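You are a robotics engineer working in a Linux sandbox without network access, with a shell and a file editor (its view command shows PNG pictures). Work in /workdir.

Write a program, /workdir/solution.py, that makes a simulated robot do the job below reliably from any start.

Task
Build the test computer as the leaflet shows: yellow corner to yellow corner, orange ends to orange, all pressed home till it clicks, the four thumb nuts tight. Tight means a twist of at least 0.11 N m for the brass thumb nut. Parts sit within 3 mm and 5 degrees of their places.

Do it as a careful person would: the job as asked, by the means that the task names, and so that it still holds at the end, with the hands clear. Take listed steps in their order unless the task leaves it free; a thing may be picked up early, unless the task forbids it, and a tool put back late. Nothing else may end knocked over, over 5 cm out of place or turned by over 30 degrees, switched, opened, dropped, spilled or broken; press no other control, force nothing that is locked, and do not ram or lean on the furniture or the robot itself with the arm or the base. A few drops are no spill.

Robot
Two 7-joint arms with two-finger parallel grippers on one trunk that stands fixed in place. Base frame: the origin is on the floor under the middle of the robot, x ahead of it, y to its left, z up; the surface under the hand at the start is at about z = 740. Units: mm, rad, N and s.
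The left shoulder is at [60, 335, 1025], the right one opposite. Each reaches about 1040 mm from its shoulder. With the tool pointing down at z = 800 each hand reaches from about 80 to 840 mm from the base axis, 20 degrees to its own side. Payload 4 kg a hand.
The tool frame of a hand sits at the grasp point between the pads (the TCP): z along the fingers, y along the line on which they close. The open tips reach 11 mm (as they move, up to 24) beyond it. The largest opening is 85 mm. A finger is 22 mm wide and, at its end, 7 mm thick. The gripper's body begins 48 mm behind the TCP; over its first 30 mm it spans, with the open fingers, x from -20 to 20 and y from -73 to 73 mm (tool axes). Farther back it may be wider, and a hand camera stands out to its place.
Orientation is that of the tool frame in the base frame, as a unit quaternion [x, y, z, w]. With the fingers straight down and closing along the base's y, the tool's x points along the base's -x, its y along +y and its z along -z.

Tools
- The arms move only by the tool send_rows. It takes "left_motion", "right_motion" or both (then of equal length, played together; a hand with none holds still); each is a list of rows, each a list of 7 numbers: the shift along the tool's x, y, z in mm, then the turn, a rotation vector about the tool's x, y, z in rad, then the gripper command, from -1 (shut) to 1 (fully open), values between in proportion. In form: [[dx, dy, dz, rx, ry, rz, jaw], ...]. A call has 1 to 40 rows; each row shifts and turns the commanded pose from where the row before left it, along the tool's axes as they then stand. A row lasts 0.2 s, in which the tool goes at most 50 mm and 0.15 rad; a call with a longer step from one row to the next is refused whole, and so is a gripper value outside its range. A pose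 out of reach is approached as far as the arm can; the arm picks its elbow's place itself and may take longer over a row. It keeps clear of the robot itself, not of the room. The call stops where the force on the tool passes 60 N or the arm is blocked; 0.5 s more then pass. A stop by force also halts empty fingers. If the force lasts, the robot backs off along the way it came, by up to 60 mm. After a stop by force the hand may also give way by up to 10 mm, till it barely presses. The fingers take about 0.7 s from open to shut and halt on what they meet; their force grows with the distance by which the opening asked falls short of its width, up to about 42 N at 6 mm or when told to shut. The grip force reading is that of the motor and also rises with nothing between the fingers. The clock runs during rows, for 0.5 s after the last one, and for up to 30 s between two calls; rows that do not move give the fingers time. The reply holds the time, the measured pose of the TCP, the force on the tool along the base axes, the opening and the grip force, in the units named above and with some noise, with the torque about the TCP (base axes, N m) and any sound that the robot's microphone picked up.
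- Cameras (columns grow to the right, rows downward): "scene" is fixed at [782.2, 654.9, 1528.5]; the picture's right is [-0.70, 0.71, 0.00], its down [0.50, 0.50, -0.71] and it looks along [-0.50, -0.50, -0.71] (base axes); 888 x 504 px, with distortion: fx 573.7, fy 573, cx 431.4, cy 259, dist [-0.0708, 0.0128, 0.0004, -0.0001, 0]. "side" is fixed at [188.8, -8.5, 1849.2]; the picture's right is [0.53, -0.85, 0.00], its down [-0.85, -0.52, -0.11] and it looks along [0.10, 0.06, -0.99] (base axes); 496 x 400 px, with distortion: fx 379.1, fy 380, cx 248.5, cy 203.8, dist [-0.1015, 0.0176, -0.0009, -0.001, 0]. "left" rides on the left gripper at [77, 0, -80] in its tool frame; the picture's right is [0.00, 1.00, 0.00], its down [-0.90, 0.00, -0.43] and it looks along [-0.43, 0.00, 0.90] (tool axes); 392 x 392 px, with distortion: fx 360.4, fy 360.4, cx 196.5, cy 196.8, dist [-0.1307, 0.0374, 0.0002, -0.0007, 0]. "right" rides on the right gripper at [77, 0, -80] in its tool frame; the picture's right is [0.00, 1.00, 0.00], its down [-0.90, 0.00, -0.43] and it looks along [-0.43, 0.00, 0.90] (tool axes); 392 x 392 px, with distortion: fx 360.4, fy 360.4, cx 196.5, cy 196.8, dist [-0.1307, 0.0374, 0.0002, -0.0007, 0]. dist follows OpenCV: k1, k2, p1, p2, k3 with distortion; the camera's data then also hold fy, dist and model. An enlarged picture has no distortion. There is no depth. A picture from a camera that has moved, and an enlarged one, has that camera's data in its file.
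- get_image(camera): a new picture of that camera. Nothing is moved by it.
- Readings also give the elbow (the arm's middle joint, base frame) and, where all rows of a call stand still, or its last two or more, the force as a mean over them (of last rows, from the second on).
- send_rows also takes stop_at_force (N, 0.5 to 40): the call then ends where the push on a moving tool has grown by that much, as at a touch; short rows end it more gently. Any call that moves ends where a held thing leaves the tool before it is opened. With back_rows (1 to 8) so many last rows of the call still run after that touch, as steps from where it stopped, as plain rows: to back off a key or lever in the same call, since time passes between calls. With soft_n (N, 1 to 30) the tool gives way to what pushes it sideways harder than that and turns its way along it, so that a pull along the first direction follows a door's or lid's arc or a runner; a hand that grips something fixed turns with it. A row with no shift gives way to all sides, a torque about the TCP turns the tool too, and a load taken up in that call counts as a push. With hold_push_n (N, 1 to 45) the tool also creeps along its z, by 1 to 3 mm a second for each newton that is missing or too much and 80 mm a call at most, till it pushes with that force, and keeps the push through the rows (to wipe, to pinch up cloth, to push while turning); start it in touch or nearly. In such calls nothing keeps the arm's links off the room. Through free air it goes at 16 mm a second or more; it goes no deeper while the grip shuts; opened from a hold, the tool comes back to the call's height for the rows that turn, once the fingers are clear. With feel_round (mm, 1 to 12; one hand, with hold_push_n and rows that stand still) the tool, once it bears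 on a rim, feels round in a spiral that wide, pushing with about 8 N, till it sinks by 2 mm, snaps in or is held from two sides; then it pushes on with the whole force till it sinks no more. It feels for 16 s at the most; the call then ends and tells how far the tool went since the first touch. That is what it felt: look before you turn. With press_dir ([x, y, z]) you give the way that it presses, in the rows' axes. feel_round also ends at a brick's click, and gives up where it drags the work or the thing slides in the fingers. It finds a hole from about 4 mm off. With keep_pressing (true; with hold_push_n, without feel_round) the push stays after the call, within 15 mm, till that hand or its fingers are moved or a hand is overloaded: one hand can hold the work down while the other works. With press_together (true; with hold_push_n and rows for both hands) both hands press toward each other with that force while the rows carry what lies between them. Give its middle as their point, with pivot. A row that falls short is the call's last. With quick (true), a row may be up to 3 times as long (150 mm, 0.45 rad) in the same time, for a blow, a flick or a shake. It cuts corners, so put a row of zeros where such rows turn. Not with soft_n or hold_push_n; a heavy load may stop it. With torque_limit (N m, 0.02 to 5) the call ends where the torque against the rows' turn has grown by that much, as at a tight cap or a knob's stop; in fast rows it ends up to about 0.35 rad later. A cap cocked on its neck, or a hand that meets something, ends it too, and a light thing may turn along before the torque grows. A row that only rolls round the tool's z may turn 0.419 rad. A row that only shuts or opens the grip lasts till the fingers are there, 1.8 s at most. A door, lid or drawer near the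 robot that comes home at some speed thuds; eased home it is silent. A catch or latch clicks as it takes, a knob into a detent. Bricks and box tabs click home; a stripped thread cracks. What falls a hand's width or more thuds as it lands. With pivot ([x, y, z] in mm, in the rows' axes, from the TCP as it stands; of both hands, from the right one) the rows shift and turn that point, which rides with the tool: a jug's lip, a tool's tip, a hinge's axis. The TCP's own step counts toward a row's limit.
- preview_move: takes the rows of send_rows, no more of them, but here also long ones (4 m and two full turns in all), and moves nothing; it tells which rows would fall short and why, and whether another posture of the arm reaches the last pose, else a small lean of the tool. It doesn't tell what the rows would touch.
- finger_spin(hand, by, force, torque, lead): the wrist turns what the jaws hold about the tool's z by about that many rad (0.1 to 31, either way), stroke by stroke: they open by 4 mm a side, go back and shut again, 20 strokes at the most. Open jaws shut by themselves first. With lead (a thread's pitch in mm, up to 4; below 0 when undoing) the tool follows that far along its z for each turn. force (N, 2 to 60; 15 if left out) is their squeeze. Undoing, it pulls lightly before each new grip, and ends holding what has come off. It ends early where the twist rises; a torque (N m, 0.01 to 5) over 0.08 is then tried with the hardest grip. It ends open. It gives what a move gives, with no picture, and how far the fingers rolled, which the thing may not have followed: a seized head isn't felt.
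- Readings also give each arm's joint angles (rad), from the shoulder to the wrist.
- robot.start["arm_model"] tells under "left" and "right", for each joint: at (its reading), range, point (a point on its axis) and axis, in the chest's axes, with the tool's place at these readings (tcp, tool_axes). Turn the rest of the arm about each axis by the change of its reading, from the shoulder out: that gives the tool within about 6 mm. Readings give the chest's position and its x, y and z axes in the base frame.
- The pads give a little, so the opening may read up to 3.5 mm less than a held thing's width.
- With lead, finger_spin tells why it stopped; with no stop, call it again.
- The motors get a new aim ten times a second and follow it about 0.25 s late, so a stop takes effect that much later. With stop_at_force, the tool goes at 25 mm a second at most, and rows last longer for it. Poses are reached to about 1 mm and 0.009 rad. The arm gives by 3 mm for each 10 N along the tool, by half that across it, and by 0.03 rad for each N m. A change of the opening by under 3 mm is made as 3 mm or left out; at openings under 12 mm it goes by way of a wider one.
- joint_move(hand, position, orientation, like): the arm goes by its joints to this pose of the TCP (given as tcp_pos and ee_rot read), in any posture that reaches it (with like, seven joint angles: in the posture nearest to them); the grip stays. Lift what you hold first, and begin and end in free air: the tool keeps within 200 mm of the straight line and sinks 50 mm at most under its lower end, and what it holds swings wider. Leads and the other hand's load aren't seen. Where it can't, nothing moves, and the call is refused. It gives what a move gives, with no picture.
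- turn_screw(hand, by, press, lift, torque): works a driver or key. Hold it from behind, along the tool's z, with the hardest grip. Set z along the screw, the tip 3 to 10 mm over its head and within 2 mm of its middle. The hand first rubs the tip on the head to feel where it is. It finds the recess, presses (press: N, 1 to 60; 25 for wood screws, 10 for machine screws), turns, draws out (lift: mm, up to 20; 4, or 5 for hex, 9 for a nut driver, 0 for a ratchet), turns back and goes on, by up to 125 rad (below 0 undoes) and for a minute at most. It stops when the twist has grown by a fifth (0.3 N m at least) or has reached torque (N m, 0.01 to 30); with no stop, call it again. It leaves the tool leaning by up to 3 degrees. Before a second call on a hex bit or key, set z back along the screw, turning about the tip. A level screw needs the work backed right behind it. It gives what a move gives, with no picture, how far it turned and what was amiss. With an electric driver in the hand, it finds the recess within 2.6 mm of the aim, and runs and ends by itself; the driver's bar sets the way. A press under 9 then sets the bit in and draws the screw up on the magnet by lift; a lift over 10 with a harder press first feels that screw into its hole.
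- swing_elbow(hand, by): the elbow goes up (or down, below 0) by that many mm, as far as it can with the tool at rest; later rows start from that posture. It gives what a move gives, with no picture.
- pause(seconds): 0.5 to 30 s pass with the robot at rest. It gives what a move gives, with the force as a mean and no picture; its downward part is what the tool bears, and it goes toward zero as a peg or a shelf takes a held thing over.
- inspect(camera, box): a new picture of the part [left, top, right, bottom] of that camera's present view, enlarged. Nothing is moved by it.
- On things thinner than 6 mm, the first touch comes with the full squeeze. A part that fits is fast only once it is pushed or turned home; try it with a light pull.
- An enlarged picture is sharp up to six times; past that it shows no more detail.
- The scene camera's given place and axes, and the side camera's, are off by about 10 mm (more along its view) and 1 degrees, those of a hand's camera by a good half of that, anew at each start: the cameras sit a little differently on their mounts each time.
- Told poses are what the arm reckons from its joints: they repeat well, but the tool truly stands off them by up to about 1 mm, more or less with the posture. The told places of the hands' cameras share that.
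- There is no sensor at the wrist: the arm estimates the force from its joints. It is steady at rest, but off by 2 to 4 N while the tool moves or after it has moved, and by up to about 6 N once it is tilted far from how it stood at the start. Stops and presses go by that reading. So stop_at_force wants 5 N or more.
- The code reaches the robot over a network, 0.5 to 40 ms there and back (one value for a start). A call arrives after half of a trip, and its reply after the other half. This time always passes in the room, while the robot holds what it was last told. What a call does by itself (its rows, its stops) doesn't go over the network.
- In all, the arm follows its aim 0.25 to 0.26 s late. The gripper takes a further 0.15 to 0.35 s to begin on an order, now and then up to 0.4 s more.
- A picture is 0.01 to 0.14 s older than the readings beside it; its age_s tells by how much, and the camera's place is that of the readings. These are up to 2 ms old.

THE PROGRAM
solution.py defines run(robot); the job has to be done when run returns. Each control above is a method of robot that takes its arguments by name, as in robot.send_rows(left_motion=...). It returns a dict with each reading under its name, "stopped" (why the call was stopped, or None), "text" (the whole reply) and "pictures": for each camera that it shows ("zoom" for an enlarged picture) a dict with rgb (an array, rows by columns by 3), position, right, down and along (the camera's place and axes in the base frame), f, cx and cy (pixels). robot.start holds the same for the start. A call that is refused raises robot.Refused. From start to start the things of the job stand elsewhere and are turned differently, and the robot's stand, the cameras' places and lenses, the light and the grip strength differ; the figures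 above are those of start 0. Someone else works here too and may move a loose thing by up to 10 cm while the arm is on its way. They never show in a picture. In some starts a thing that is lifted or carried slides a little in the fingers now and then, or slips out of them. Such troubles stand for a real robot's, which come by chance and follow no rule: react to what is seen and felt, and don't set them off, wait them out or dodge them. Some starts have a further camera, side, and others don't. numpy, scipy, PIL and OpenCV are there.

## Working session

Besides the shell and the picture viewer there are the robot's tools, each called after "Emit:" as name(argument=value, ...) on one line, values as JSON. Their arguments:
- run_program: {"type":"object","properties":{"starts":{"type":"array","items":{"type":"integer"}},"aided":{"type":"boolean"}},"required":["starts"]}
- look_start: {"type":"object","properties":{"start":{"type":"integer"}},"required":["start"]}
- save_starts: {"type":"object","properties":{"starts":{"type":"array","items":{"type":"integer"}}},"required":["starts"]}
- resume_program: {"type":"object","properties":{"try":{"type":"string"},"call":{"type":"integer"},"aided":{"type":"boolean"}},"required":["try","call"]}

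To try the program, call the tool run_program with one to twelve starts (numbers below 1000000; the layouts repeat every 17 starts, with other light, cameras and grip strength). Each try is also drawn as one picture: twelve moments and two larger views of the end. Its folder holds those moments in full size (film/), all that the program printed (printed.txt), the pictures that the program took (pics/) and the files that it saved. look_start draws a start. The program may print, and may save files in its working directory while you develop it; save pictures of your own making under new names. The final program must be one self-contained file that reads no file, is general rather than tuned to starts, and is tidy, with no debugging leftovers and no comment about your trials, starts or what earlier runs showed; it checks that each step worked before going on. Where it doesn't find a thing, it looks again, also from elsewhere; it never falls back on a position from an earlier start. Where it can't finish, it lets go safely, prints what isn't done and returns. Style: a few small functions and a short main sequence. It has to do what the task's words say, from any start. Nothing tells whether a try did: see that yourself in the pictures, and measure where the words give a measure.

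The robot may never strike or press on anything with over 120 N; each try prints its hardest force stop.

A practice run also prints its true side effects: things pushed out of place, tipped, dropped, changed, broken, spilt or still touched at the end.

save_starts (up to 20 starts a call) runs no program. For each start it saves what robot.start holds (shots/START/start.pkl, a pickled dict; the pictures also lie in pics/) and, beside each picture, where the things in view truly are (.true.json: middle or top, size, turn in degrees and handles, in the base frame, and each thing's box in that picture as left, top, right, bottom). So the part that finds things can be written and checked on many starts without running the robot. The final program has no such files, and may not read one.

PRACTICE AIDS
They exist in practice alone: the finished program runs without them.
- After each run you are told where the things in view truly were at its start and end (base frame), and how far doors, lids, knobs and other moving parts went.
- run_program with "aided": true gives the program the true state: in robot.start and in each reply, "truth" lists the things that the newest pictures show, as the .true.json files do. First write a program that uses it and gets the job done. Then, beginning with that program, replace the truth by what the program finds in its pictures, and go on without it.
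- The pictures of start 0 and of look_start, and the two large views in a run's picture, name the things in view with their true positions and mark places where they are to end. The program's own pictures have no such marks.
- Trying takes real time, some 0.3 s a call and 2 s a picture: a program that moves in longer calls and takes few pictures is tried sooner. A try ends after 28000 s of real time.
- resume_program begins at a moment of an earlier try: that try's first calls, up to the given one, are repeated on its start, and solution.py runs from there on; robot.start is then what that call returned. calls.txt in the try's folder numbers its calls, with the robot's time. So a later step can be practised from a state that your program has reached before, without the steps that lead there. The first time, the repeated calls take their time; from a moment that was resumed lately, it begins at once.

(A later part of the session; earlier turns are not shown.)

```bash
cd /workdir; cat w/src/b_models.py; cat w/drop3.py; cat w/dev.py
```

```text
# ---------------------------------------------------------------- the gripper, in the tool's frame

def tip_reach(opening):
    return np.sqrt(57.49 ** 2 - (opening / 2 - 5.6) ** 2) - 33


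@functools.cache
def fingers(narrow, wide):
    """The room that the fingers take between two openings."""
    near, far, pieces = tip_reach(wide), tip_reach(narrow), [box(40, 138, (-100, -58)), box(30, 60, (-70, -46))]
    for s in (-1, 1):
        inner, outer = s * narrow / 2, s * wide / 2
        pieces += [box(22, (inner, outer + s * 6.5), (near - 38, far - 3)), box(16, (inner, outer + s * 6.5), (far - 3, far)),
                   box(15, (inner, outer + s * 11), (near - 38, far - 6.5)), box(15, (inner, outer + s * 13.2), (near - 38, far - 9.5)),
                   *(box(width, (inner, s * (wide / 2 + 32 + max(37 - wide / 2, 0) * share)), (-70, far - back))
                     for width, back, share in ((30, 38, 0.15), (38, 54, 0.45), (38, 68, 0.75)))]
    return Solid(pieces)


WRIST = Solid([box(78, 80, (-150, -95)), box((-58, 0), 50, (-122, -82)),
               box((0, 102), 34, (-130, -81)), box(96, 110, (-310, -140)), box((0, 85), 92, (-170, -132))])
SIGHT, SIGHT_PLACE = Solid([box(14, 18, (-130, -28))]), shift(z=20) @ turn("y", -37)
PALM = Solid([box(30, 60, (-70, -36))])
PAD_AXES = turn("x", 90)
OPEN_PADS = Solid([piece for s in (-1, 1) for piece in (
    box(22, (-26.5, 6), (s * 42.6, s * 44.1)), box(22, (-26.5, 6), (s * 44.1, s * 49.1)),
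    box(12, (5.9, 11), (s * 42.6, s * 49.1)), *(rod(x, 6, 10, (s * 42.6, s * 49.1)) for x in (-6, 6)))], spacing=0.5)


# ---------------------------------------------------------------- the bench, in the frame of the seated board

TABLE, MAT, TABLE_EDGE = -38.2, -27.2, -200
STUDS = [(52, -96), (86, 96), (-86, 96), (-86, -68)]
POST = (81.1, -116.1)
PLATE = Solid([box((-107.6, 127.6), (-146.6, 122.6), (-21.6, -13.6)), rod(*POST, 10.6, (-13.6, 79.3)), rod(*POST, 3.7, (79.3, 87.5)),
               *(rod(*stud, 8.4, (-13.6, -1.6)) for stud in STUDS), *(rod(*stud, 3.8, (-1.6, 8.2)) for stud in STUDS)],
              [block(0, y, 121, 41, (-13.6, -13.6)) for y in (-60, 0, 60)], 1.5)
STUD = Solid([rod(0, 0, 3.8, (0, 8.2))], [rod(0, 0, 1.7, (10.4, 10.4))], 0.25)
HOLDERS = Solid([block(x, y, dx, dy, (MAT, MAT + height)) for x, y, dx, dy, height in (
    (-58.2, -207.1, 26, 26, 13.6), (-62.2, -289.1, 48, 48, 15), (-62.2, -372.1, 20, 20, 8.6), (-128.2, -207.1, 18, 36, 9),
    (-128.2, -262.1, 19, 27.5, 10), (-128.2, -317.1, 18, 25.5, 10), (-128.2, -372.1, 20, 27.5, 13), (54.8, -227.1, 44, 44, 8),
    (54.8, -295.1, 95, 40.5, 12), (44.3, -353.1, 148, 20, 14), (44.3, -401.1, 148, 20, 14), (147.5, -274.2, 17, 96, 9.5),
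    (59.8, 202.9, 152, 25, 14), (59.8, 332.9, 152, 25, 14), *((-100, y, 4, 4, 3) for y in (183, 236, 291, 347)))])
FLOORING = Solid([box((TABLE_EDGE, 700), 2000, (-100, TABLE)), box((-159.5, 178.5), (-422, 396.5), (TABLE, MAT))])
KIT = Solid(PLATE.pieces[1:], PLATE.drawn[len(PLATE.pieces):], 4, pink=HOLDERS.pieces, teal=FLOORING.pieces[1:], pale=PLATE.pieces[:1])
FURNITURE = Solid([box((-140, 300), (-730, -488), (TABLE, 17)), box((-140, 300), (-730, -515), (TABLE, 30)), box((-170, 330), (425, 750), (TABLE, 50)),
                   box((-200, 900), (-900, -735), (TABLE, 900)), box((-600, -208), 2000, (-100, -10))])
LEAFLET = Solid([box((0, 297), 420, (-1, 0))], [], 3)
LEAFLET_STAND, LEAFLET_STRIP = (Solid([box((0, 330), width, (-100, 4))]) for width in (432, 720))
UNSEEN = Solid([box((200, 1200), 3000, (700, 900))])
TRUNK = Solid([rod(60, 335, 110, (700, 1080)), rod(60, -335, 110, (700, 1080)), rod(0, 0, 90, (700, 1700))])


# ---------------------------------------------------------------- the parts, each upright with the end that goes in at z = 0

class Grip:
    """A bearing of the tool to a pair of faces, in the part's frame, with the width between them and how little it is liked."""

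    def __init__(self, solid, pose, width, face, rolls, cost):
        self.solid, self.pose, self.width, self.face, self.rolls, self.cost = solid, pose, width, face, rolls, cost

    def shifts(self):
        """The shifts along the faces that give the pads a hold, what each costs, and how a push on the part would lever it round."""
        points, area = self.face
        (x, _, z), tip = carry(inv(self.pose), points).T, tip_reach(self.width)
        depths = z.min() - tip + np.linspace(2, min(np.ptp(z) + 8, 32), 24)
        moves = np.array(list(itertools.product(np.linspace(-1, 1, 13) * (x.max() + 7), [0], depths)))
        outward = np.hypot(np.maximum(np.abs(x - moves[:, :1]) - 6, 0), np.maximum(z - moves[:, 2:] - tip + 5, 0))
        hold = np.clip((4.3 - outward) / 2.3, 1e-6, 1)
        contact, share = area * hold.mean(1), hold / hold.sum(1, keepdims=True)
        costs = 40 / contact + 6 * np.maximum(14 - contact, 0) + np.hypot(share @ x, share @ z) / 8
        levers = np.cross(share @ points, self.pose[:3, 1])[:, 2] ** 2 / (share @ (x ** 2 + z ** 2) - (share @ x) ** 2 - (share @ z) ** 2 + 4)
        gripper = np.vstack([solid.at(self.pose) for solid in (fingers(self.width + 1, self.width + 10), PALM, WRIST)])
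        own = self.solid.at(SAME)
        own[:, 3:5] *= 1 - 0.3 * self.solid.pieces[:, 6:]
        fair = (contact > 5) & (gaps(gripper, own, moves @ self.pose[:3, :3].T) > 0.4)
        return moves[fair], costs[fair], levers[fair]


def grips(solid, piece, across, cost=0):
    """Grips all round a piece of the solid that close across z or across a bearing in degrees."""
    base = shift(*piece[:3]) @ (turn("x", 90) if across == "z" else turn("z", across - 90)) @ DOWN
    half = piece[3:6] * (0, 1, 1) if piece[6] else np.abs(piece[3:6] @ base[:3, :3])
    grid = np.array(list(itertools.product(np.linspace(-0.93, 0.93, 14), [0], np.linspace(-0.93, 0.93, 14))))
    face = carry(base, grid * half), np.maximum(2 * half[::2], 4).prod()
    return [Grip(solid, base @ turn("y", lean) @ turn("z", flip), round(2 * half[1], 1), face, piece[6], cost)
            for lean in range(0, 360, 10) for flip in (0, 180)]


def presses(z, opening=0, step=30):
    """Tool poses with the fingertips on a part's top, each with its opening."""
    return [(shift(z=z + tip_reach(opening)) @ turn("z", bearing) @ DOWN, opening) for bearing in range(0, 360, step)]


TRIAL, GENTLE, FIRM = 19, 25, 34  # forces that show whether a part gives way, and that press a small or a stiff one home


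class Part:
    """Seat is its place on the board, travel how far it slides in, home where its holder keeps it; with presses it clicks in."""

    def __init__(self, name, solid, holds, seat, travel, home=None, turns=(0, 180), presses=(), force=FIRM):
        self.name, self.solid, self.travel, self.turns, self.presses, self.force = name, solid, travel, turns, presses, force
        self.seat, self.home = shift(*seat), home and shift(*home)
        self.pose, self.last, self.seated, self.large = None, None, False, solid.radius > 50
        self.guess, self.troubled, self.pushes = (0, None), False, []
        self.grips = [grip for hold in holds for grip in grips(solid, *hold)]

    def tire_of(self, used):
        """Make the grips from that side less liked, so that further attempts come to differ."""
        for grip in self.grips:
            grip.cost += 1.2 * (grip.pose[:3, 2] @ used.pose[:3, 2] > 0.96)

    def lose(self):
        self.last, self.pose, self.guess = self.last if self.pose is None else self.pose, None, (0, None)


ROUND = range(0, 360, 30)
NUT_REST = 4.7  # the height over its seat at which a nut comes to rest on its stud
BOARD = Solid(
    [block(-35.5, -92.6, 114.5, 23.4, (0, 32.5)), block(-34.2, -68.1, 84.5, 16.1, (0, 20.3)),
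     block(-22, -5, 50.1, 50.1, (0, 3)), block(-84, 20, 9.6, 17.1, (0, 9.6)), block(47, -25, 8.7, 17.1, (0, 6.6)),
     block(40, -62, 6.4, 25, (0, 5.9)), block(47, 15, 18.1, 16.1, (0, 4)), block(72, -14.5, 7.8, 89.2, (0, 11)),
     block(83, 66, 7.7, 15.1, (0, 6.6)), block(-16, 97, 52.2, 10.2, (0, 12.5)), block(-27, -51.5, 78, 8, (0, 5)),
     *(rod(x, -5, 11.1, (0, 8)) for x in (-62, 18)), *(rod(47, y, 8.5, (0, 4)) for y in (1, 29)),
     *(block(-7, y, 144, 6.7, (0, 7)) for y in (54, 63.5, 73, 82.5)), *(rod(x, -42, 6, (0, 7)) for x in range(-62, 9, 10))],
    [block(-22, -5, 36.2, 36.2, (3.1, 3.1)), block(-22, -5, 16, 12, (3.1, 3.1)), *(rod(*stud, 4.6, (0, 0)) for stud in STUDS)], 1.2,
    green=[box(190, 210, (-1.6, 0))])
NUT = Solid([], [rod(0, 0, 4.4, (14, 14))], 0.4, gold=[rod(0, 0, 15, (5, 14)), rod(0, 0, 9.5, (0, 5))])
PROCESSOR = Solid([], [], 0.6, gold=[block(-12.5, 12.5, 5, 5, (5, 5))], green=[box(40, 40, (0, 1.3))], pale=[box(31.7, 31.7, (1.3, 5))])
FRAME = Solid([box(56.8, 56.8, (0, 6.8))], [box(34.7, 34.7, (6.8, 6.8))], 0.8,
              red=[piece for s in (-23, 23) for z in (0, 6.8) for piece in (block(s, 0, 10, 56, (z, z)), block(0, s, 56, 10, (z, z)))])
HEAT_SINK = Solid([rod(0, y, 3.4, (0, 4)) for y in (-14, 14)], [], 0.8,
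                  blue=[box(26, 36, (4, 7)), *(block(x, 0, 1.6, 36, (7, 18)) for x in np.linspace(-12.2, 12.2, 7))])
WIRELESS = Solid([], [], 0.5, gold=[box(1.0, 19.6, (0, 5.9))], pale=[box(8.3, 29.7, (5.9, 33.4))])
SECURITY = Solid([box(3, 11.6, (0, 6.5))], [], 0.4, red=[box(5.6, 15.4, (6.5, 27.7))])
BEEPER = Solid([], [rod(0, 0, 2.6, (23.7, 23.7))], 0.4, black=[rod(0, 0, 11.8, (14, 23.5)), box(5.1, 11, (6.1, 14)), box(2.5, 10, (0, 6.1))])
BOOT_STICK = Solid([], [], 0.5, gold=[box(7.5, 16.4, (9.4, 46.7))], pale=[box(4.4, 12, (0, 9.4))])
MEMORY = Solid([], [], 1.0, orange=[box((-66.5, -50), 6, (6, 35))], pale=[box((-50, 66.3), 6, (6, 35))], gold=[box(129, 1.3, (0, 6))])
COOLER = Solid(
    [box(84, 40.2, (37.5, 107.9)), box(92, 13.4, (15, 17)), *(rod(x, y, 5.9, (20, 109.6)) for x in (-28, 28) for y in (-12, 12)),
     *(piece for x in (-40, 40) for piece in (rod(x, 0, 4.2, (0.5, 15)), rod(x, 0, 8.6, (17, 23))))], [], 1.2,
    orange=[box(34, 34, (5.9, 14))],
    black=[box(88, (20, 48.7), (29, 32)), *(piece for s in (-1, 1) for piece in (block(s * 42.8, 34.3, 2.4, 28.8, (32, 68)), block(s * 38.6, 47.5, 10.8, 2.4, (32, 68))))])
FAN = Solid([box(79.6, 25, (0, 79.6))], [], 1.0, orange=[box(32.2, 20, (79.6, 81.4))])
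CARD = Solid([box((-1.6, 18.4), (-88.6, -87.6), (1.5, 77.2)), box((-1.6, 18.4), (-109.2, -87.6), (76.2, 77.2))], [rod(9.1, -101.6, 5.7, (77.2, 77.2))], 1.2,
             gold=[box(1.6, 80, (0, 8))], blue=[box(1.6, (-88.6, 60.5), (8, 66.5))], black=[box((0.8, 16.3), (-71.1, 51.1), (14.9, 65))])


def kit_parts():
    """The parts in the leaflet's order, each with the pieces by which it may be held and the ways across them."""
    def nut(x, y, z):
        holds = [(rod(0, 0, 16, (5, 14)), a) for a in range(0, 180, 15)] + [(box(6.6, 6.6, (0, 14)), "z")]
        return Part("thumb nut", NUT, holds, (x, y, z), 9, turns=ROUND)

    def memory(y, home):
        holds = [(box(110, 6, (20, 35)), 90), *((block(x, 0, 30, 1.3, (0, 35)), "z") for x in (-45, 0, 45))]
        return Part("memory module", MEMORY, holds, (-5, y, 1.5), 6, (44.8, home, MAT), (0,), presses(35))

    def module(name, solid, seat, travel, home, force=GENTLE):
        plug, body = sorted(solid.pieces, key=lambda piece: piece[2])
        top = body[2] + body[5]
        upper = box(*2 * body[3:5], (top - 18, top))
        holds = [(upper, 0), (upper, 90, 1), (box(*2 * plug[3:5], (0, top)), "z", 1)]
        return Part(name, solid, holds, seat, travel, home, presses=presses(top), force=force)

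    fins, rim = box(84, 40.2, (74, 107.9)), box(79.6, 25, (56, 79.6))
    return [
        Part("mainboard", BOARD, [(block(-20, -92.6, 30, 23.4, (19, 32.5)), 90)], (0, 0, 0), 10, (59.8, 267.9, -11.6), (0,)),
        *(nut(*stud, 0) for stud in STUDS[:3]),
        Part("processor", PROCESSOR, [(piece, a, cost) for piece, cost in zip(PROCESSOR.pieces, (4, 0)) for a in (0, 90)],
             (-22, -5, 3), 3, (-58.2, -207.1, -13.6), (0,)),
        Part("socket frame", FRAME, [(FRAME.pieces[0], a) for a in (0, 90)], (-22, -5, 0.5), 5, (-62.2, -289.1, -17.2),
             (0, 90, 180, 270), presses(6.8, 39, 90)),
        Part("chipset heat sink", HEAT_SINK, [(box(26, 36, (4, 18)), a, cost) for a, cost in ((0, 0), (90, 0.5), ("z", 2))],
             (47, 15, 0), 4, (-62.2, -372.1, -22.6), presses=presses(18)),
        module("wireless module", WIRELESS, (40, -62, 0.3), 6, (-128.2, -207.1, -23.2)),
        module("security module", SECURITY, (47, -25, 0.5), 6, (-128.2, -262.1, -23.2)),
        Part("beeper module", BEEPER, [(BEEPER.pieces[0], a) for a in range(0, 180, 15)] + [(box(2.5, 10, (0, 23.5)), "z", 1)]
             + [(BEEPER.pieces[1], a, 2) for a in (0, 90)], (83, 66, 0.5), 6, (-128.2, -317.1, -23.2), presses=presses(23.5), force=GENTLE),
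        module("boot stick", BOOT_STICK, (-84, 20, 0.5), 9, (-128.2, -372.1, -23.2), FIRM),
        memory(63.8, -353.1), memory(83.2, -401.1),
        Part("tower cooler", COOLER, [(fins, 90), (fins, 0)], (-22, -5, 2.4), 6, (54.8, -227.1, -25.2), (0,), presses(108)),
        Part("cooler fan", FAN, [(rim, 0), (rim, 90)], (-22, 28.3, 33.8), 80, (54.8, -295.1, MAT), presses=presses(81.4)),
        Part("video card", CARD, [(box((-0.8, 16.3), (-65, 35), (45, 65)), 0), *((block(0, y, 1.6, 24, (0, 66.5)), "z") for y in (-28, 28)),
                                  *((block(10, y, 12, 30, (14.9, 65)), "z") for y in (-55, 35))],
             (72.4, -14.5, 2), 9, (147.5, -274.2, MAT), (0,), presses(66.5)),
        nut(*POST, 79.3)]
SKIP_TIGHT, ONLY, DROPS = True, (0, 11, 12), ('memory module',)
def dev_drop(bench, hand):
    part = hand.part; part.count = getattr(part, 'count', 0) + 1
    if part.count < 2: del part.dropped
    rng = np.random.default_rng(START * 100 + bench.parts.index(part) + 20 * part.count)
    T = shift(z=part.travel + 18) @ bench.goal(part, hand.move.goal) @ inv(hand.held)
    if not bench.other(hand).part: park(bench, bench.other(hand))
    way = route(bench, hand, T, 20) or route(bench, hand, T, 6)
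    if not way: return note('  no route for drop')
    fine = [P for A, B in zip([hand.tool()] + way, way) for P in line(A, B, 40)]
    k = int(rng.integers(1, max(len(fine) * (0.55 if part.count == 1 else 0.9), 2)))
    hand.cross(fine[:k], 48)
    part.last, hand.part, hand.opening = fine[min(k + 1, len(fine) - 1)] @ hand.held, None, min(hand.move.grip.width + 14, 85)
    hand.follow(fine[k:k + 2], rest=5)
    note('  DEV DROP', part.name, brief(part.last), k, 'of', len(fine))
    raise Trouble('dev drop')


import pickle, time, os, sys, glob, traceback, resource
SKIP_TIGHT, STOP_AT, ONLY, CHECKPOINTS, DROPS, WALL, BEGUN = False, 99, None, True, (), 100, time.time()
FORCE_DRAG = 0
LOG, RAW, META = open('log.txt', 'w'), open('raw.txt', 'w'), open('meta.pkl', 'wb')
DEG = np.array([1, 1, 1, 57.2958, 57.2958, 57.2958])
CALLS, CLOCK, STATE = [0], [0.0], {}
def note(*a):
    with np.printoptions(precision=1, suppress=True, linewidth=220):
        print('[%d %.0f c%.0f]' % (CALLS[0], CLOCK[0], time.process_time()), *[round(float(x), 2) if isinstance(x, (float, np.floating)) else x for x in a], file=LOG, flush=True)
def dv(T): return untwist(T) * DEG
def record(**k): pickle.dump(k, META); META.flush()
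START = int(os.getcwd().split('start')[-1].split('_')[0]) if 'start' in os.getcwd() else 0
class Spy:
    def __init__(self, robot, start=None):
        self._r, self.start, self.Refused = robot, start or robot.start, robot.Refused
    def __getattr__(self, name):
        f = getattr(self._r, name)
        def call(**k):
            CALLS[0] += 1
            r = f(**k)
            CLOCK[0] = r.get('time_s', CLOCK[0])
            if name not in ('inspect', 'get_image'):
                side = k.get('hand') or ('left' if 'left_motion' in k else 'right')
                opts = {a: b for a, b in k.items() if 'motion' not in a}
                rows = k.get(side + '_motion', ())
                extra = [l for l in r['text'].split('\n') if l.strip() and not l.startswith(('left_', 'right_', 'time_s', 'chest'))]
                print('[%d %.1f]' % (CALLS[0], CLOCK[0]), name, side[0], len(rows), opts or '', r[side + '_tcp_pos'], 'F', r[side + '_ft_force'], 'M', r[side + '_torque'], 'w', r[side + '_width'], r[side + '_grip_force'], 'q', r[side + '_joint angles'], *extra, file=RAW, flush=True)
                if r.get('heard'): note('    heard', r['heard'])
                if name == 'finger_spin': note('    spin', r['stopped'], *[e[:300] for e in extra])
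                if r['stopped'] and 'stop_at_force' not in k and name != 'finger_spin': note('    STOPPED', name, r['stopped'])
            return r
        return call
def checkpoint(bench, label=''):
    if not CHECKPOINTS: return
    st = dict(label=label, start=bench.link.robot.start, frame=bench.frame, leaflet=(sname(bench.leaflet[0]), bench.leaflet[1]), active=bench.active and bench.active.side,
              parts=[{k: v for k, v in vars(p).items() if k in ('pose', 'seated', 'last')} for p in bench.parts],
              hands=[dict(mount=h.mount, opening=h.opening, white=h.white) for h in bench.hands])
    st['start'] = {k: ({c: {a: (b if a != 'rgb' else np.broadcast_to(np.uint8([[[100, 100, 100]]]), b.shape[:2] + (3,))[:, :, :]) for a, b in p.items()} for c, p in v.items() if c != 'x'} if k == 'pictures' else v) for k, v in st['start'].items()}
    bench.link.act('pause', seconds=0.5)
    st['calls'], st['time'] = CALLS[0], bench.link.readings['time_s']
    import gzip; pickle.dump(st, gzip.open('state_%d_%.2f.pkl' % (CALLS[0], st['time']), 'wb'))
    note('CHECKPOINT', label, 'call', CALLS[0], 'MB', resource.getrusage(0).ru_maxrss // 1000)
_Bench = Bench
def Bench(robot):
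    import gzip
    t = robot.start['time_s']
    STATE['resumed'] = t >= 1
    if t < 1:
        STATE['bench'] = _Bench(Spy(robot)); return STATE['bench']
    found = sorted(glob.glob('/workdir/runs/*_start%d/state_*.pkl' % START) + glob.glob('/workdir/runs/*_start%d_*/state_*.pkl' % START), key=lambda f: (round(abs(float(f.split('_')[-1][:-4]) - t), 1), -os.path.getmtime(f)))
    st = pickle.load(gzip.open(found[0], 'rb'))
    note('resumed', found[0], t)
    bench = STATE['bench'] = _Bench(Spy(robot, st['start']))
    bench.link.readings, bench.frame, CALLS[0] = robot.start, st['frame'], st['calls']
    for p, d in zip(bench.parts, st['parts']): vars(p).update(d)
    for h, d in zip(bench.hands, st['hands']): vars(h).update(d)
    bench.leaflet = globals()[st['leaflet'][0]], st['leaflet'][1]
    bench.active = next((h for h in bench.hands if h.side == st['active']), None)
    return bench
def sname(solid): return next((k for k, v in globals().items() if v is solid and k.isupper()), '?')
def kit(T):
    f = STATE['bench'].frame
    return T if f is None else inv(f) @ T
def brief(T): return '%s tilt %.0f' % (np.round(kit(T)[:3, 3], 1), np.degrees(np.arccos(np.clip(T[2, 2], -1, 1))))
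def wrap(name, owner=None):
    def deco(g):
        f = getattr(owner, name) if owner else globals()[name]
        h = lambda *a, **k: g(f, *a, **k)
        setattr(owner, name, h) if owner else globals().__setitem__(name, h)
    return deco
def caller(n=3):
    return sys._getframe(n).f_code.co_name
@wrap('look', Hand)
def _(f, hand, point, radius, screens=()):
    v = f(hand, point, radius, screens); v.call = CALLS[0]; STATE['view'] = v
    record(view=v.call, pose=v.pose, tool=v.tool, white=hand.white, side=hand.side, screens=[(s.pieces, T) for s, T in screens], point=point, radius=radius, width=float(hand.read('width')))
    return v
def draw(label, solid, T, views, score=0, **more):
    record(label='%d_%s' % (CALLS[0], label), solid=sname(solid), T=T, views=[getattr(v, 'call', None) for v in views], score=score, **more)
@wrap('__init__', Trouble)
def _(f, self, *a):
    f(self, *a); note('  TROUBLE', caller(), *a)
@wrap('refit')
def _(f, bench, hand, solid, T, loose, reach=1.5, without=(), axes=SAME, focus=None):
    P, sc = f(bench, hand, solid, T, loose, reach, without, axes, focus)
    m = carry(P, solid.middle) - carry(T, solid.middle)
    note('  refit', caller(), sname(solid), 'moved', m @ axes[:3, :3], dv(P @ inv(T))[3:] @ axes[:3, :3], 'score', sc)
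    draw(caller() + '_' + sname(solid), solid, P, [STATE['view']], sc, T0=T)
    return P, sc
@wrap('survey')
def _(f, *a, **k):
    STATE['views'] = v = f(*a, **k)
    if len(v) < a[3]: note('  survey', caller(), 'got', len(v), 'of', a[3])
    return v
@wrap('fit_mount')
def _(f, hand):
    M, sc = f(hand); note('mount', hand.side, dv(inv(MOUNT) @ M), sc); return M, sc
@wrap('calibrate')
def _(f, hand):
    if not STATE['resumed']: f(hand)
@wrap('find_kit')
def _(f, bench):
    if not STATE['resumed']:
        f(bench); note('kit', dv(bench.frame)); draw('kit', PLATE, bench.frame, STATE['views'])
@wrap('find_leaflet')
def _(f, bench):
    if not STATE['resumed']:
        f(bench); T = bench.leaflet[1]; note('leaflet', sname(bench.leaflet[0]), T[:3, 3], Rotation.from_matrix(T[:3, :3]).as_euler('ZYX', True), STATE['fits'][-1][1])
@wrap('take_stock')
def _(f, bench):
    if not STATE['resumed']:
        f(bench); note('STOCK', [p.name for p in bench.parts if p.pose is None])
        record(stock=[p.pose for p in bench.parts], frame=bench.frame, leaflet=(sname(bench.leaflet[0]), bench.leaflet[1]))
@wrap('fit')
def _(f, solid, T, views, *a, **k):
    r = f(solid, T, views, *a, **k); STATE.setdefault('fits', []).append(r); STATE['fits'] = STATE['fits'][-5:]; STATE['fitviews'] = views
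    if caller(2) == 'watch': STATE['watch'].append('%s %.2f' % (sname(solid), r[1]))
    return r
@wrap('confirm')
def _(f, bench, part):
    T = part.pose; STATE['fits'] = []; f(bench, part)
    P, sc = max(STATE['fits'], key=lambda r: r[1], default=(T, 0))
    note('confirm', part.name, 'LOST' if part.pose is None else dv(inv(T) @ part.pose), sc)
    draw('confirm_' + sname(part.solid), part.solid, P if part.pose is None else part.pose, STATE['views'], sc, T0=T)
@wrap('recognise')
def _(f, part, views, clue, likelihood):
    T, sc = f(part, views, clue, likelihood)
    note('  recognise', part.name, clue.colour, '%.0f' % clue.area, np.round(carry(inv(STATE['bench'].frame), clue.spot)[:2]), len(views), 'views', sc, 'L', likelihood(part, T), brief(T), 'mid', carry(T, part.solid.middle))
    draw('recognise_' + sname(part.solid), part.solid, T, views, sc, clue=tuple(clue))
    return T, sc
def smove(m): return 'DRAG %s %s' % (m.hand.side, brief(m.goal)) if m.grip is None else '%s cost %.1f w %.0f open %.0f/%.0f slant at goal %.0f' % (m.hand.side, m.cost, m.grip.width, m.opening, m.release, slant(m.goal @ m.place))
@wrap('plan', Planner)
def _(f, self):
    if FORCE_DRAG and getattr(self.part, 'dropped', 0) and self.part.dropped < FORCE_DRAG + 1 and (ways := list(itertools.islice(self.by_nudge(self.part.pose), 20))):
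        self.part.dropped += 1; moves, ready = ways[-1][1:]
    else: moves, ready = f(self)
    note('  plan', self.part.name, brief(self.part.pose), 'ready' if ready else 'DETOUR', 'slant %.0f' % slant(self.part.pose @ moves[0].place), *map(smove, moves))
    return moves, ready
@wrap('feel', Hand)
def _(f, hand, T, force, stride=1.2):
    r = f(hand, T, force, stride)
    if 'ins' in STATE: STATE['ins'].append('feel:%s' % np.round((hand.tool() - STATE['T'])[:3, 3], 1))
    elif r or caller() not in ('grasp', 'take', '<genexpr>'): note('    feel', caller(), force, r, 'short by', (hand.tool() - T)[:3, 3], 'F', hand.read('ft_force'))
    return r
@wrap('check_hold')
def _(f, bench, hand, doubt):
    was = hand.held; STATE['fits'] = []
    try: f(bench, hand, doubt)
    finally:
        if hand.part and STATE['fits']:
            side = len(STATE['fits']) > 2
            P, sc = max(STATE['fits'][-5:], key=lambda r: r[1]); m = hand.part.solid.middle
            free = '' if side else 'free %s %.2f/%.2f' % (np.round(dv(inv(hand.tool()) @ STATE['fits'][0][0] @ inv(was))[3:], 1), STATE['fits'][0][1], STATE['fits'][1][1])
            note('  side check' if side else '  hold', len(STATE['fitviews']), 'views', sc, carry(hand.held, m) - carry(was, m), dv(hand.held @ inv(was))[3:], free)
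            draw(('side_' if side else 'check_hold_') + sname(hand.part.solid), hand.part.solid, hand.tool() @ hand.held, STATE['fitviews'], sc, T0=hand.tool() @ was)
@wrap('grasp')
def _(f, bench, part, move):
    f(bench, part, move); note('  grasped', part.name, 'width', float(move.hand.read('width')), 'of', move.grip.width)
@wrap('place')
def _(f, bench, hand):
    part = hand.part
    if part.name in DROPS and not hasattr(part, 'dropped'):
        part.dropped = True; dev_drop(bench, hand)
    c = bench.link.clicks; f(bench, hand); note('  placed, clicks', bench.link.clicks - c)
def dev_drop(bench, hand):
    rng, part = np.random.default_rng(START * 100 + bench.parts.index(hand.part)), hand.part
    goal = bench.goal(part, hand.move.goal)
    for _ in range(20):
        xy, a = rng.uniform((-70, -70), (70, 80)), rng.uniform(0, 6.28)
        d = np.array([np.cos(a), np.sin(a), 0]) * 25
        for z in range(30, 200, 10):
            T = shift(*(carry(bench.frame, (*xy, z)) - goal[:3, 3])) @ goal @ inv(hand.held)
            if min(clearance(shift(*d * k) @ T, bench.obstacles(), hand.load() + bare(0, 85)) for k in (-2, 0, 2)) > 22: break
        if posture(hand, T, bench.obstacles()) is not None: break
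    travel(bench, hand, shift(*-2 * d) @ T); hand.follow([])
    step = list(map(float, d @ hand.tool()[:3, :3])) + [0, 0, 0]
    part.last, hand.part, hand.opening = T @ hand.held, None, min(hand.move.grip.width + 25, 85)
    hand.send([step] * 4)
    note('  DEV DROP', part.name, brief(part.last))
    raise Trouble('dev drop')
@wrap('insert')
def _(f, hand, T, firmly):
    STATE['ins'], STATE['T'] = [], T
    try: return f(hand, T, firmly)
    finally: note('    insert', *STATE.pop('ins'))
@wrap('try_spots')
def _(f, hand, T, doubt):
    r = f(hand, T, doubt); note('   spots', r); return r
@wrap('comes_free', Hand)
def _(f, hand):
    t = hand.tare; r = f(hand); d = hand.read('ft_force')[2] - t
    if not r or d < -7: note('   comes_free', r, d)
    return r
@wrap('push', Hand)
def _(f, hand, force):
    c = hand.link.clicks; f(hand, force)
    if 'ins' in STATE: STATE['ins'].append('%d:%s F%.0f%s' % (force, np.round((hand.tool() - STATE['T'])[:3, 3], 1), hand.read('ft_force')[2], '*' * (hand.link.clicks - c)))
@wrap('changes')
def _(f, bench):
    r = f(bench); note('  changes', bench.before.call, STATE['view'].call, [(round(c.area), *np.round(carry(inv(bench.frame), c.spot)[:2]).tolist()) for c in r]); return r
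@wrap('route')
def _(f, bench, hand, T, margin):
    r = f(bench, hand, T, margin)
    if margin < 20: note('  narrow route', hand.side, bool(r), sys._getframe(4).f_code.co_name, sys._getframe(5).f_code.co_name)
    if time.time() - BEGUN > WALL * 60: note('WALL LIMIT'); print('WALL LIMIT'); raise SystemExit
    return r
@wrap('overlook')
def _(f, bench):
    was = bench.plate(); STATE['fits'] = []; r = f(bench)
    if STATE['fits']: note('  overlook', r.hand.side, dv(inv(was) @ bench.plate())[[0, 1, 5]], 'at', dv(inv(bench.frame) @ bench.plate())[[0, 1, 5]], STATE['fits'][-1][1])
    return r
@wrap('put_away')
def _(f, bench, hand):
    note('  put_away', hand.part.name); f(bench, hand)
@wrap('withdraw')
def _(f, hand, opening):
    if hand.part: note('  release', hand.part.name, brief(hand.tool() @ hand.held), 'F', hand.read('ft_force'), 'w', float(hand.read('width')))
    f(hand, opening)
@wrap('watch')
def _(f, bench):
    STATE['watch'] = []; f(bench); note('  watch', *STATE.pop('watch'))
@wrap('tighten')
def _(f, bench, nut):
    if not SKIP_TIGHT: f(bench, nut); note('  tight')
@wrap('build_in')
def _(f, bench, part):
    k = bench.parts.index(part)
    if part.seated or (ONLY and k not in ONLY): return
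    checkpoint(bench, 'before %d %s' % (k, part.name))
    if k >= STOP_AT: raise SystemExit
    f(bench, part)
@wrap('run')
def _(f, robot):
    try: f(robot)
    except SystemExit: pass
    except Exception: note(traceback.format_exc()); print('CRASH', traceback.format_exc()[-300:])
    note('END MB', resource.getrusage(0).ru_maxrss // 1000)
```

```bash
cd /workdir; cat w/src/a_geometry.py w/src/c_vision.py
```

```text
import collections
import contextlib
import functools
import itertools
import re

import cv2
import numpy as np
from scipy.spatial.transform import Rotation


class Trouble(Exception):
    """A step did not come out as it should."""


# ---------------------------------------------------------------- poses (4 x 4 matrices, mm)

def shift(x=0.0, y=0.0, z=0.0):
    T = np.eye(4)
    T[:3, 3] = x, y, z
    return T


def twist(v):
    """The pose with shift v[:3] and rotation vector v[3:]."""
    T = shift(*v[:3])
    T[:3, :3] = cv2.Rodrigues(np.array(v[3:6], float))[0]
    return T


def untwist(T):
    return np.r_[T[:3, 3], Rotation.from_matrix(T[:3, :3]).as_rotvec()]


def turn(axis, degrees):
    return twist(np.radians(degrees) * np.eye(6)[3 + "xyz".index(axis)])


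def inv(T):
    back = np.eye(4)
    back[:3, :3] = T[:3, :3].T
    back[:3, 3] = -T[:3, 3] @ T[:3, :3]
    return back


def carry(T, points):
    return np.asarray(points, float) @ T[:3, :3].T + T[:3, 3]


def apart(A, B):
    """Distance (mm) and angle (degrees) between two poses."""
    v = untwist(inv(A) @ B)
    return np.linalg.norm(v[:3]), np.degrees(np.linalg.norm(v[3:]))


def unit(v):
    return v / np.maximum(np.linalg.norm(v, axis=-1, keepdims=True), 1e-9)


def slant(T):
    """Degrees between a tool's or camera's z and straight down."""
    return np.degrees(np.arccos(np.clip(-T[2, 2], -1, 1)))


SAME, DOWN = np.eye(4), turn("y", 180)


# ---------------------------------------------------------------- solids made of boxes and upright rods

def box(x, y, z):
    """A box; each extent is a (from, to) pair, or a width centred on zero."""
    lo, hi = np.array([e if isinstance(e, tuple) else (-e / 2, e / 2) for e in (x, y, z)], float).T
    return np.r_[(lo + hi) / 2, np.abs(hi - lo) / 2, 0]


def block(x, y, dx, dy, z):
    return box((x - dx / 2, x + dx / 2), (y - dy / 2, y + dy / 2), z)


def rod(x, y, diameter, z):
    return np.r_[block(x, y, diameter, diameter, z)[:6], 1]


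CORNERS = np.array(list(itertools.product((-1, 1), repeat=3)), float)


class Solid:
    """Pieces fill space and may be listed under their colour, where flat ones are only paint; marks only add edges."""

    def __init__(self, pieces=(), marks=(), spacing=1.0, **painted):
        self.pieces = np.array([piece for piece in itertools.chain(pieces, *painted.values()) if piece[3:6].all()])
        self.drawn, self.spacing, self.painted = np.array([*self.pieces, *marks]), spacing, painted
        self.corners = (self.pieces[:, None, :3] + CORNERS * self.pieces[:, None, 3:6]).reshape(-1, 3)
        self.middle = (self.corners.min(0) + self.corners.max(0)) / 2
        self.radius = np.linalg.norm(self.corners - self.middle, axis=1).max()
        self.body = self.pieces[:, 3:6].prod(1).argmax()

    def edges(self):
        """Rows of piece number, place in the piece (-1..1), direction, and side for a rod's flank."""
        rows = []
        for k, piece in enumerate(self.drawn):
            half = piece[3:6]
            ends = [(-1, 1) if h else (1,) for h in half]
            if piece[6]:
                rim = np.pi * self.spread(np.pi * half[0])
                rows += [(k, np.cos(a), np.sin(a), z, -np.sin(a), np.cos(a), 0, 0) for z in ends[2] for a in rim]
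                rows += [(k, 0, 0, z, 0, 0, 1, side) for side in (-1, 1) for z in self.spread(half[2])]
                continue
            for axis in range(3):
                places = itertools.product(*[self.spread(half[i]) if i == axis else ends[i] for i in range(3)])
                rows += [(k, *place, *np.eye(3)[axis], 0) for place in places]
        return np.array(rows)

    def patches(self):
        """Points spread over the painted faces, as many for each colour, and the names of their colours."""
        chance, points = np.random.default_rng(0), []
        for pieces in map(np.array, self.painted.values()):
            areas = (pieces[:, [4, 5, 3]] * pieces[:, [5, 3, 4]]).ravel()
            for face in chance.choice(len(areas), 150, p=areas / areas.sum()):
                piece, place = pieces[face // 3], chance.uniform(-0.75, 0.75, 3)
                if piece[6] and face % 3 < 2:
                    place[:2] = unit(place[:2])
                else:
                    place[face % 3] = np.sign(place[face % 3])
                points.append(piece[:3] + piece[3:6] * place)
        return np.reshape(points, (-1, 3)), np.repeat(list(self.painted), 150)

    def paint(self, colour):
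        """Points on the faces of that colour, or with no colour the corners."""
        return self.patches[0][self.patches[1] == colour] if colour else self.corners

    def spread(self, half):
        n = round(2 * half / self.spacing)
        return (np.arange(n) + 0.5) * 2 / max(n, 1) - 1

    def edge_points(self, rows, eye):
        """Where these edge rows lie as seen from the eye, or from each of several eyes."""
        piece = self.drawn[rows[:, 0].astype(int)]
        way = eye[..., None, :2] - piece[:, :2]
        flank = np.arccos(np.minimum(1, piece[:, 3] / (np.linalg.norm(way, axis=-1) + 1e-6)))
        a = np.arctan2(way[..., 1], way[..., 0]) + rows[:, 7] * flank
        return piece[:, :3] + piece[:, 3:6] * (rows[:, 1:4] + np.stack([np.cos(a), np.sin(a), 0 * a], -1) * np.abs(rows[:, 7:]))

    def hides(self, points, eye, grow=-0.03):
        """Which points have a piece between them and the eye."""
        points, way = (np.moveaxis(a, -1, 0).astype(np.float32) for a in (points, eye - points + 1e-5))
        hidden = np.zeros(points.shape[1:], bool)
        for piece in self.pieces.astype(np.float32):
            start, half = [p - c for p, c in zip(points, piece)], piece[3:6] + np.float32(grow)
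            spans = [(-s / w, h / np.abs(w)) for s, w, h in zip(start, way, half)]
            if piece[6]:
                a = way[0] ** 2 + way[1] ** 2
                square = half[0] ** 2 * a - (start[0] * way[1] - start[1] * way[0]) ** 2
                spans[:2] = [(-(start[0] * way[0] + start[1] * way[1]) / a, np.sign(square) * np.sqrt(np.abs(square)) / a)]
            enter = functools.reduce(np.maximum, [mid - reach for mid, reach in spans], 0)
            hidden |= enter < functools.reduce(np.minimum, [mid + reach for mid, reach in spans], 1)
        return hidden

    def at(self, T):
        """The pieces as rows of middle, half sizes and axes, in the frame that T leads to."""
        return np.c_[carry(T, self.pieces[:, :3]), self.pieces[:, 3:6], np.tile(T[:3, :3].T.ravel(), (len(self.pieces), 1))]


def gaps(first, second, moves=np.zeros((1, 3))):
    """The least gap, up to 40 mm, between two sets of boxes, for each shift of the first set (separating axes)."""
    between = second[None, :, :3] - first[:, None, :3] - moves.mean(0)
    moves = moves - moves.mean(0)
    size = np.linalg.norm(first[:, 3:6], axis=1)[:, None] + np.linalg.norm(second[:, 3:6], axis=1)
    i, j = np.nonzero(np.linalg.norm(between, axis=2) - size < 40 + np.abs(moves).max())
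    A, B = first[i, 6:].reshape(-1, 3, 3), second[j, 6:].reshape(-1, 3, 3)
    axes = unit(np.concatenate([A, B, np.cross(A[:, :, None], B[:, None] + 1e-5).reshape(-1, 9, 3)], axis=1))
    spans = np.abs(axes @ A.transpose(0, 2, 1)) @ first[i, 3:6, None] + np.abs(axes @ B.transpose(0, 2, 1)) @ second[j, 3:6, None]
    along, sway = axes @ between[i, j, :, None], np.abs(axes) @ np.abs(moves).max(0)[:, None]
    near = (np.abs(along) - spans - sway).max(axis=(1, 2), initial=-np.inf) <= (np.abs(along) - spans + sway).max(axis=1).min(initial=40)
    return (np.abs(along[near] - axes[near] @ moves.T) - spans[near]).max(axis=1).min(axis=0, initial=40)


# ---------------------------------------------------------------- pictures

# Ranges of hue, saturation and brightness against the picture as a whole.
COLOURS = {"red": ((-14, 9), (0.58, 1), (0.15, 9)), "orange": ((8, 32), (0.45, 1), (0.15, 9)), "gold": ((32, 66), (0.3, 1), (0.15, 9)),
           "green": ((100, 180), (0.25, 1), (0.1, 9)), "blue": ((208, 250), (0.5, 1), (0.05, 9)), "teal": ((170, 230), (0.13, 0.5), (0.35, 9)),
           "pink": ((-35, 14), (0.2, 0.6), (0.4, 9)), "black": ((-60, 300), (0, 0.4), (0, 0.45)), "pale": ((-60, 300), (0, 0.17), (0.4, 9)),
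           "grey": ((-60, 300), (0, 0.17), (0, 9))}


def cast(rgb):
    """A camera's colour cast, from the greyer half of a picture."""
    tints = (rgb / (rgb.mean(axis=2, keepdims=True) + 1e-3))[(rgb.min(axis=2) > 20) & (rgb.max(axis=2) < 250)]
    spread = np.ptp(tints, axis=1)
    return np.median(tints[spread <= np.median(spread)], axis=0)


class View:
    """An enlarged picture with the true pose of its camera."""

    def __init__(self, picture, pose, white, screens=()):
        self.rgb, self.pose, self.screens, self.masks = (picture["rgb"] / white).astype(np.float32), pose, list(screens), {}
        self.f, self.centre = picture["f"], np.array([picture["cx"], picture["cy"]]) - 0.5
        self.size = np.array(self.rgb.shape[1::-1])
        self.smooth = cv2.GaussianBlur(self.rgb, (0, 0), 0.9)
        self.slopes = [cv2.Sobel(22 * np.sqrt(self.smooth + 4), -1, *d, scale=1 / 8) for d in ((1, 0), (0, 1))]

    def mask(self, colour):
        if not self.masks:
            hue, saturation, value = cv2.split(cv2.cvtColor(self.smooth, cv2.COLOR_RGB2HSV))
            channels = (hue + 60) % 360 - 60, saturation, value / np.percentile(value, 70)
            self.masks = {name: np.all([(low <= c) & (c <= high) for c, (low, high) in zip(channels, ranges)], axis=0) for name, ranges in COLOURS.items()}
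        return self.masks[colour]

    def project(self, points):
        c = carry(inv(self.pose), points)
        return self.centre + self.f * c[..., :2] / np.maximum(c[..., 2:], 1.0)

    def inside(self, pixels, rim=3):
        return np.all((pixels > rim) & (pixels < self.size - 1 - rim), axis=-1)

    def on_level(self, pixels, z):
        """Where the rays through these pixels meet the height z."""
        flat = (np.asarray(pixels) - self.centre) / self.f
        ray = np.concatenate([flat, flat[..., :1] * 0 + 1], axis=-1) @ self.pose[:3, :3].T
        return self.pose[:3, 3] + ray * (z - self.pose[2, 3]) / ray[..., 2:]

    def shows(self, points, grow=0.15):
        """Which points are in the picture and not behind one of the known things."""
        shown = self.inside(self.project(points))
        for solid, T in self.screens:
            back = inv(T)
            shown[shown] = ~solid.hides(carry(back, points[shown]), carry(back, self.pose[:3, 3]), grow)
        return shown

    def visible_edges(self, solid, T):
        eye = carry(inv(T), self.pose[:3, 3])
        points = solid.edge_points(solid.edges, eye)
        shown = self.shows(carry(T, points))
        shown[shown] = ~solid.hides(points[shown], eye)
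        return solid.edges[shown]

    def trace(self, solid, T, rows):
        """The points of these edge rows, their pixels and their normals in the picture."""
        points = carry(T, solid.edge_points(rows, carry(inv(T), self.pose[:3, 3])))
        pixels = self.project(points)
        along = unit(self.project(points + 0.1 * rows[:, 4:7] @ T[:3, :3].T) - pixels)
        return points, pixels, along[:, ::-1] * (1, -1)

    def contrast(self, pixels, normals):
        """The slope of colour across the given normals, less that along the edges."""
        gx, gy = (sample(s, pixels) for s in self.slopes)
        nx, ny = normals[..., :1], normals[..., 1:]
        across, along = (np.sqrt(((gx * a + gy * b) ** 2).sum(-1)) for a, b in ((nx, ny), (ny, -nx)))
        return np.maximum(across - along, 0)

    def nearest_edges(self, pixels, normals, reach):
        """Per pixel, how far along its normal the likeliest edge lies, and how distinct that is."""
        steps = np.arange(-int(reach) - 2, int(reach) + 3, dtype=np.float32)
        c = self.contrast(pixels[:, None] + steps[:, None] * normals[:, None], normals[:, None])
        before, here, after = c[:, :-2], c[:, 1:-1], c[:, 2:]
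        distinct = here / (here + FAINT) * ((here >= before) & (here > after))
        best = (distinct * np.exp(-(steps[1:-1] / reach) ** 2)).argmax(1)
        before, here, after, distinct = (a[np.arange(len(c)), best] for a in (before, here, after, distinct))
        return steps[1:-1][best] + np.clip((after - before) / (4 * here - 2 * before - 2 * after + 1e-6), -1, 1), distinct


FAINT = 4.0


def sample(image, pixels):
    grid = np.asarray(pixels, np.float32).reshape(len(pixels), -1, 2)
    return cv2.remap(image, grid, None, cv2.INTER_LINEAR).reshape(*pixels.shape[:-1], *image.shape[2:])


def fit(solid, T, views, reach, loose=(20, 20, 20, 30, 30, 30), slack=0.02, rounds=12, axes=SAME):
    """Pull the pose T until the solid's edges lie on those in the views; give it with the share of edges met.

    Edges are first sought within reach mm. The pose may leave T by about loose (mm and degrees, along the
    given axes), and each camera may be about slack mm beside its place.
    """
    first, offsets = T @ shift(*solid.middle), np.zeros((len(views), 2))
    root = np.kron(np.eye(2), axes[:3, :3].T @ T[:3, :3]) / np.r_[loose[:3], np.radians(loose[3:])][:, None]
    stiff = np.eye(6 + offsets.size) / slack ** 2
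    stiff[:6, :6] = root.T @ root
    met = np.zeros(2)
    for count, left in enumerate(np.linspace(1, 0, rounds)):
        if count % 4 == 0:
            edges = [view.visible_edges(solid, T) for view in views]
        centre = T @ shift(*solid.middle)
        H, g = stiff, -stiff @ np.r_[untwist(inv(first) @ centre), offsets.ravel()]
        met = np.zeros(2)
        for k, view in enumerate(views):
            if len(edges[k]) < 5:
                continue
            points, pixels, normals = view.trace(solid, T, edges[k])
            ray = carry(inv(view.pose), points)
            scale = view.f / ray[:, 2].mean()
            window = 1.5 * max(reach * scale / 1.5, 1) ** left
            miss, distinct = view.nearest_edges(pixels + offsets[k] * scale, normals, window)
            pull = np.c_[normals, -(normals * ray[:, :2]).sum(1) / ray[:, 2]] * view.f / ray[:, 2:]
            pull = pull @ view.pose[:3, :3].T @ T[:3, :3]
            J = np.zeros((len(points), len(g)))
            J[:, :6] = np.c_[pull, np.cross(carry(inv(centre), points), pull)]
            J[:, 6 + 2 * k:8 + 2 * k] = normals * scale
            weight = distinct ** 2 / (1 + (2 * miss / window) ** 2) / (window ** 2 * 4)
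            H, g = H + J.T @ (J * weight[:, None]), g + J.T @ (weight * miss)
            met += (distinct * np.exp(-(miss / max(1.5, 0.15 * scale)) ** 2)).sum(), len(points)
        step = np.linalg.solve(H, g)
        T, offsets = centre @ twist(step) @ shift(*-solid.middle), offsets + step[6:].reshape(-1, 2)
    return T, met[0] / max(met[1], 30)


def colouring(solid, T, views, cue=None):
    """A factor of about 1 or less for how well the solid's colours show in the views; the cue must be in sight."""
    points, names = solid.patches
    counts = {name: np.array([2.0 * (name != cue), 3]) for name in solid.painted}
    for view in views:
        shown = view.shows(carry(T, points)) & ~solid.hides(points, carry(inv(T), view.pose[:3, 3]))
        x, y = view.project(carry(T, points[shown])).round().astype(int).T
        for name, count in counts.items():
            met = view.mask(name)[y, x][names[shown] == name]
            count += met.sum(), len(met)
    shares = {name: met / seen for name, (met, seen) in counts.items()}
    return (0.35 + 0.8 * np.mean(list(shares.values()))) * min(0.3 + 2 * shares.get(cue, 1), 1)


def evidence(view, colours, size):
    """Maps, at size pixels a cell, of what speaks for an edge in each of eight directions and for each colour."""
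    kernel, maps = np.ones((int(size) // 2 * 2 + 1,) * 2, np.uint8), []
    for a in np.arange(8) * np.pi / 8:
        across, along = (np.linalg.norm(view.slopes[0] * np.cos(b) + view.slopes[1] * np.sin(b), axis=2) for b in (a, a + np.pi / 2))
        strength = np.maximum(across - 1.5 * along, 0).astype(np.float32)
        spread = cv2.GaussianBlur(cv2.dilate(strength / (strength + 2 * FAINT), kernel), (0, 0), size / 2.5)
        maps.append(spread - 0.6 * cv2.blur(spread, (int(5 * size),) * 2) - 0.1)
    for mask in map(view.mask, colours):
        reward = min(-np.log(mask.mean() + 1e-3) / 3, 1)
        maps.append(PAINT * (cv2.blur(mask.astype(np.float32), kernel.shape) * (reward + 0.5) - 0.5))
    return np.array([cv2.resize(100 * m, None, fx=1 / size, fy=1 / size, interpolation=cv2.INTER_AREA) for m in maps], np.int8)


PAINT = 0.7


def match_table(view, solid, poses, size, span):
    """For each pose, the evidence for it when it is shifted by up to span cells in the picture."""
    pad, few = 2 * span + 1, len(poses) > 99
    maps = np.pad(evidence(view, solid.painted, size), ((0, 0), (pad, pad), (pad, pad)))
    windows = np.lib.stride_tricks.sliding_window_view(maps, (pad, pad), axis=(1, 2))
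    rows = solid.edges[np.random.default_rng(0).permutation(len(solid.edges))[:240 if few else 2000]]
    patches = solid.patches[0][::4 if few else 1]
    paints = 8 + np.arange(len(solid.patches[0]))[::4 if few else 1] // 150
    table = []
    for batch in np.array_split(poses, len(poses) // 200 + 1):
        R, t = batch[:, :3, :3], batch[:, None, :3, 3]
        eyes = (view.pose[:3, 3] - t) @ R
        points = np.concatenate([solid.edge_points(rows, eyes[:, 0]), np.tile(patches, (len(batch), 1, 1))], axis=1)
        shown = ~solid.hides(points, eyes)
        points = points @ R.transpose(0, 2, 1) + t
        shown[shown] = view.shows(points[shown])
        pixels = view.project(points)
        along = view.project(points[:, :len(rows)] + 0.1 * rows[:, 4:7] @ R.transpose(0, 2, 1)) - pixels[:, :len(rows)]
        kinds = np.c_[np.round(np.arctan2(along[..., 0], -along[..., 1]) * 8 / np.pi).astype(int) % 8, np.tile(paints, (len(batch), 1))]
        x, y = np.moveaxis(((pixels + 0.5) / size).astype(int) + span + 1, -1, 0)
        table += [windows[kinds[i, k], y[i, k], x[i, k]].sum(0, np.float32) for i, k in enumerate(shown)]
    return np.array(table)


def search(solid, poses, views, reach, cell, best=1, axes=SAME):
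    """The poses, shifted by up to reach (mm along each of the axes), that match the views best."""
    poses = np.array(poses)
    moves = np.array(list(itertools.product(*[cell * np.arange(-(r // cell), r // cell + 1) for r in reach]))) @ axes[:3, :3].T
    middle, scores = np.mean([carry(T, solid.middle) for T in poses], axis=0), 0
    for view in views:
        size = cell * view.f / carry(inv(view.pose), middle)[2]
        cells = np.round((view.project(middle + moves) - view.project(middle)) / size).astype(int)
        span = np.abs(cells).max()
        scores += match_table(view, solid, poses, size, span)[:, cells[:, 1] + span, cells[:, 0] + span]
    return [shift(*moves[scores[i].argmax()]) @ poses[i] for i in np.argsort(-scores.max(1))[:best]]


@functools.cache
def attitudes(rolls):
    """Turns that point z everywhere, each rolled about z through so many degrees."""
    tilts = np.degrees(np.arccos(np.linspace(1, -1, 170)))
    return np.array([turn("z", 137.5 * k) @ turn("y", tilt) @ turn("z", roll) for k, tilt in enumerate(tilts) for roll in range(0, rolls, 15)])


WOBBLES = np.array([twist((0, 0, 0, *v)) for v in itertools.product(np.radians(np.arange(-24, 25, 8)), repeat=3)])


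def recognise(part, views, clue, likelihood):
    """The pose, however it is turned, in which the part lies with the clue's colour on the clue's ray; with its score."""
    def unlike(T, others, degrees):
        return all(apart(T, other @ turn("z", angle))[1] > degrees for other in others for angle in part.turns)

    def weigh(guesses, reach):
        for T, score in (fit(solid, guess, views, reach, slack=0.6) for guess in guesses):
            fits.append((T, score * colouring(solid, T, views, clue.colour) * likelihood(part, T)))
        fits.sort(key=lambda found: -found[1])

    solid, fits, tried, turns = part.solid, [], [], attitudes(360 // len(part.turns))
    cell, anchor, body = solid.radius / 9, solid.paint(clue.colour).mean(0), shift(*solid.pieces[solid.body, :3])
    heights = -((solid.corners - anchor) @ turns[:, 2, :3].T).min(0)
    poses = np.array([shift(*clue.spot + clue.rise * height) @ R for R, height in zip(turns, heights)]) @ shift(*-anchor)
    for reach, step, distinct in [(6 + 4 * cell, cell, 22)] + [(3 * cell, cell / 2, 7)] * 6:
        guesses = []
        for T in search(solid, poses, views, (reach, reach, min(reach, 12 + step)), step, 60):
            if len(guesses) < 8 and unlike(T, guesses, distinct):
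                guesses.append(T)
        weigh(guesses, 1.5 * step)
        fresh = [T for T, _ in fits if unlike(T, tried, 14)]
        if not fresh or tried and not 0.2 < fits[0][1] < 0.6:
            break
        tried.append(fresh[0])
        poses = fresh[0] @ shift(*solid.middle) @ WOBBLES @ shift(*-solid.middle)
    weigh([fits[0][0] @ body @ turn(axis, degrees) @ inv(body) for axis in "xyz" for degrees in (90, 180, 270)], cell)
    return fits[0]
```

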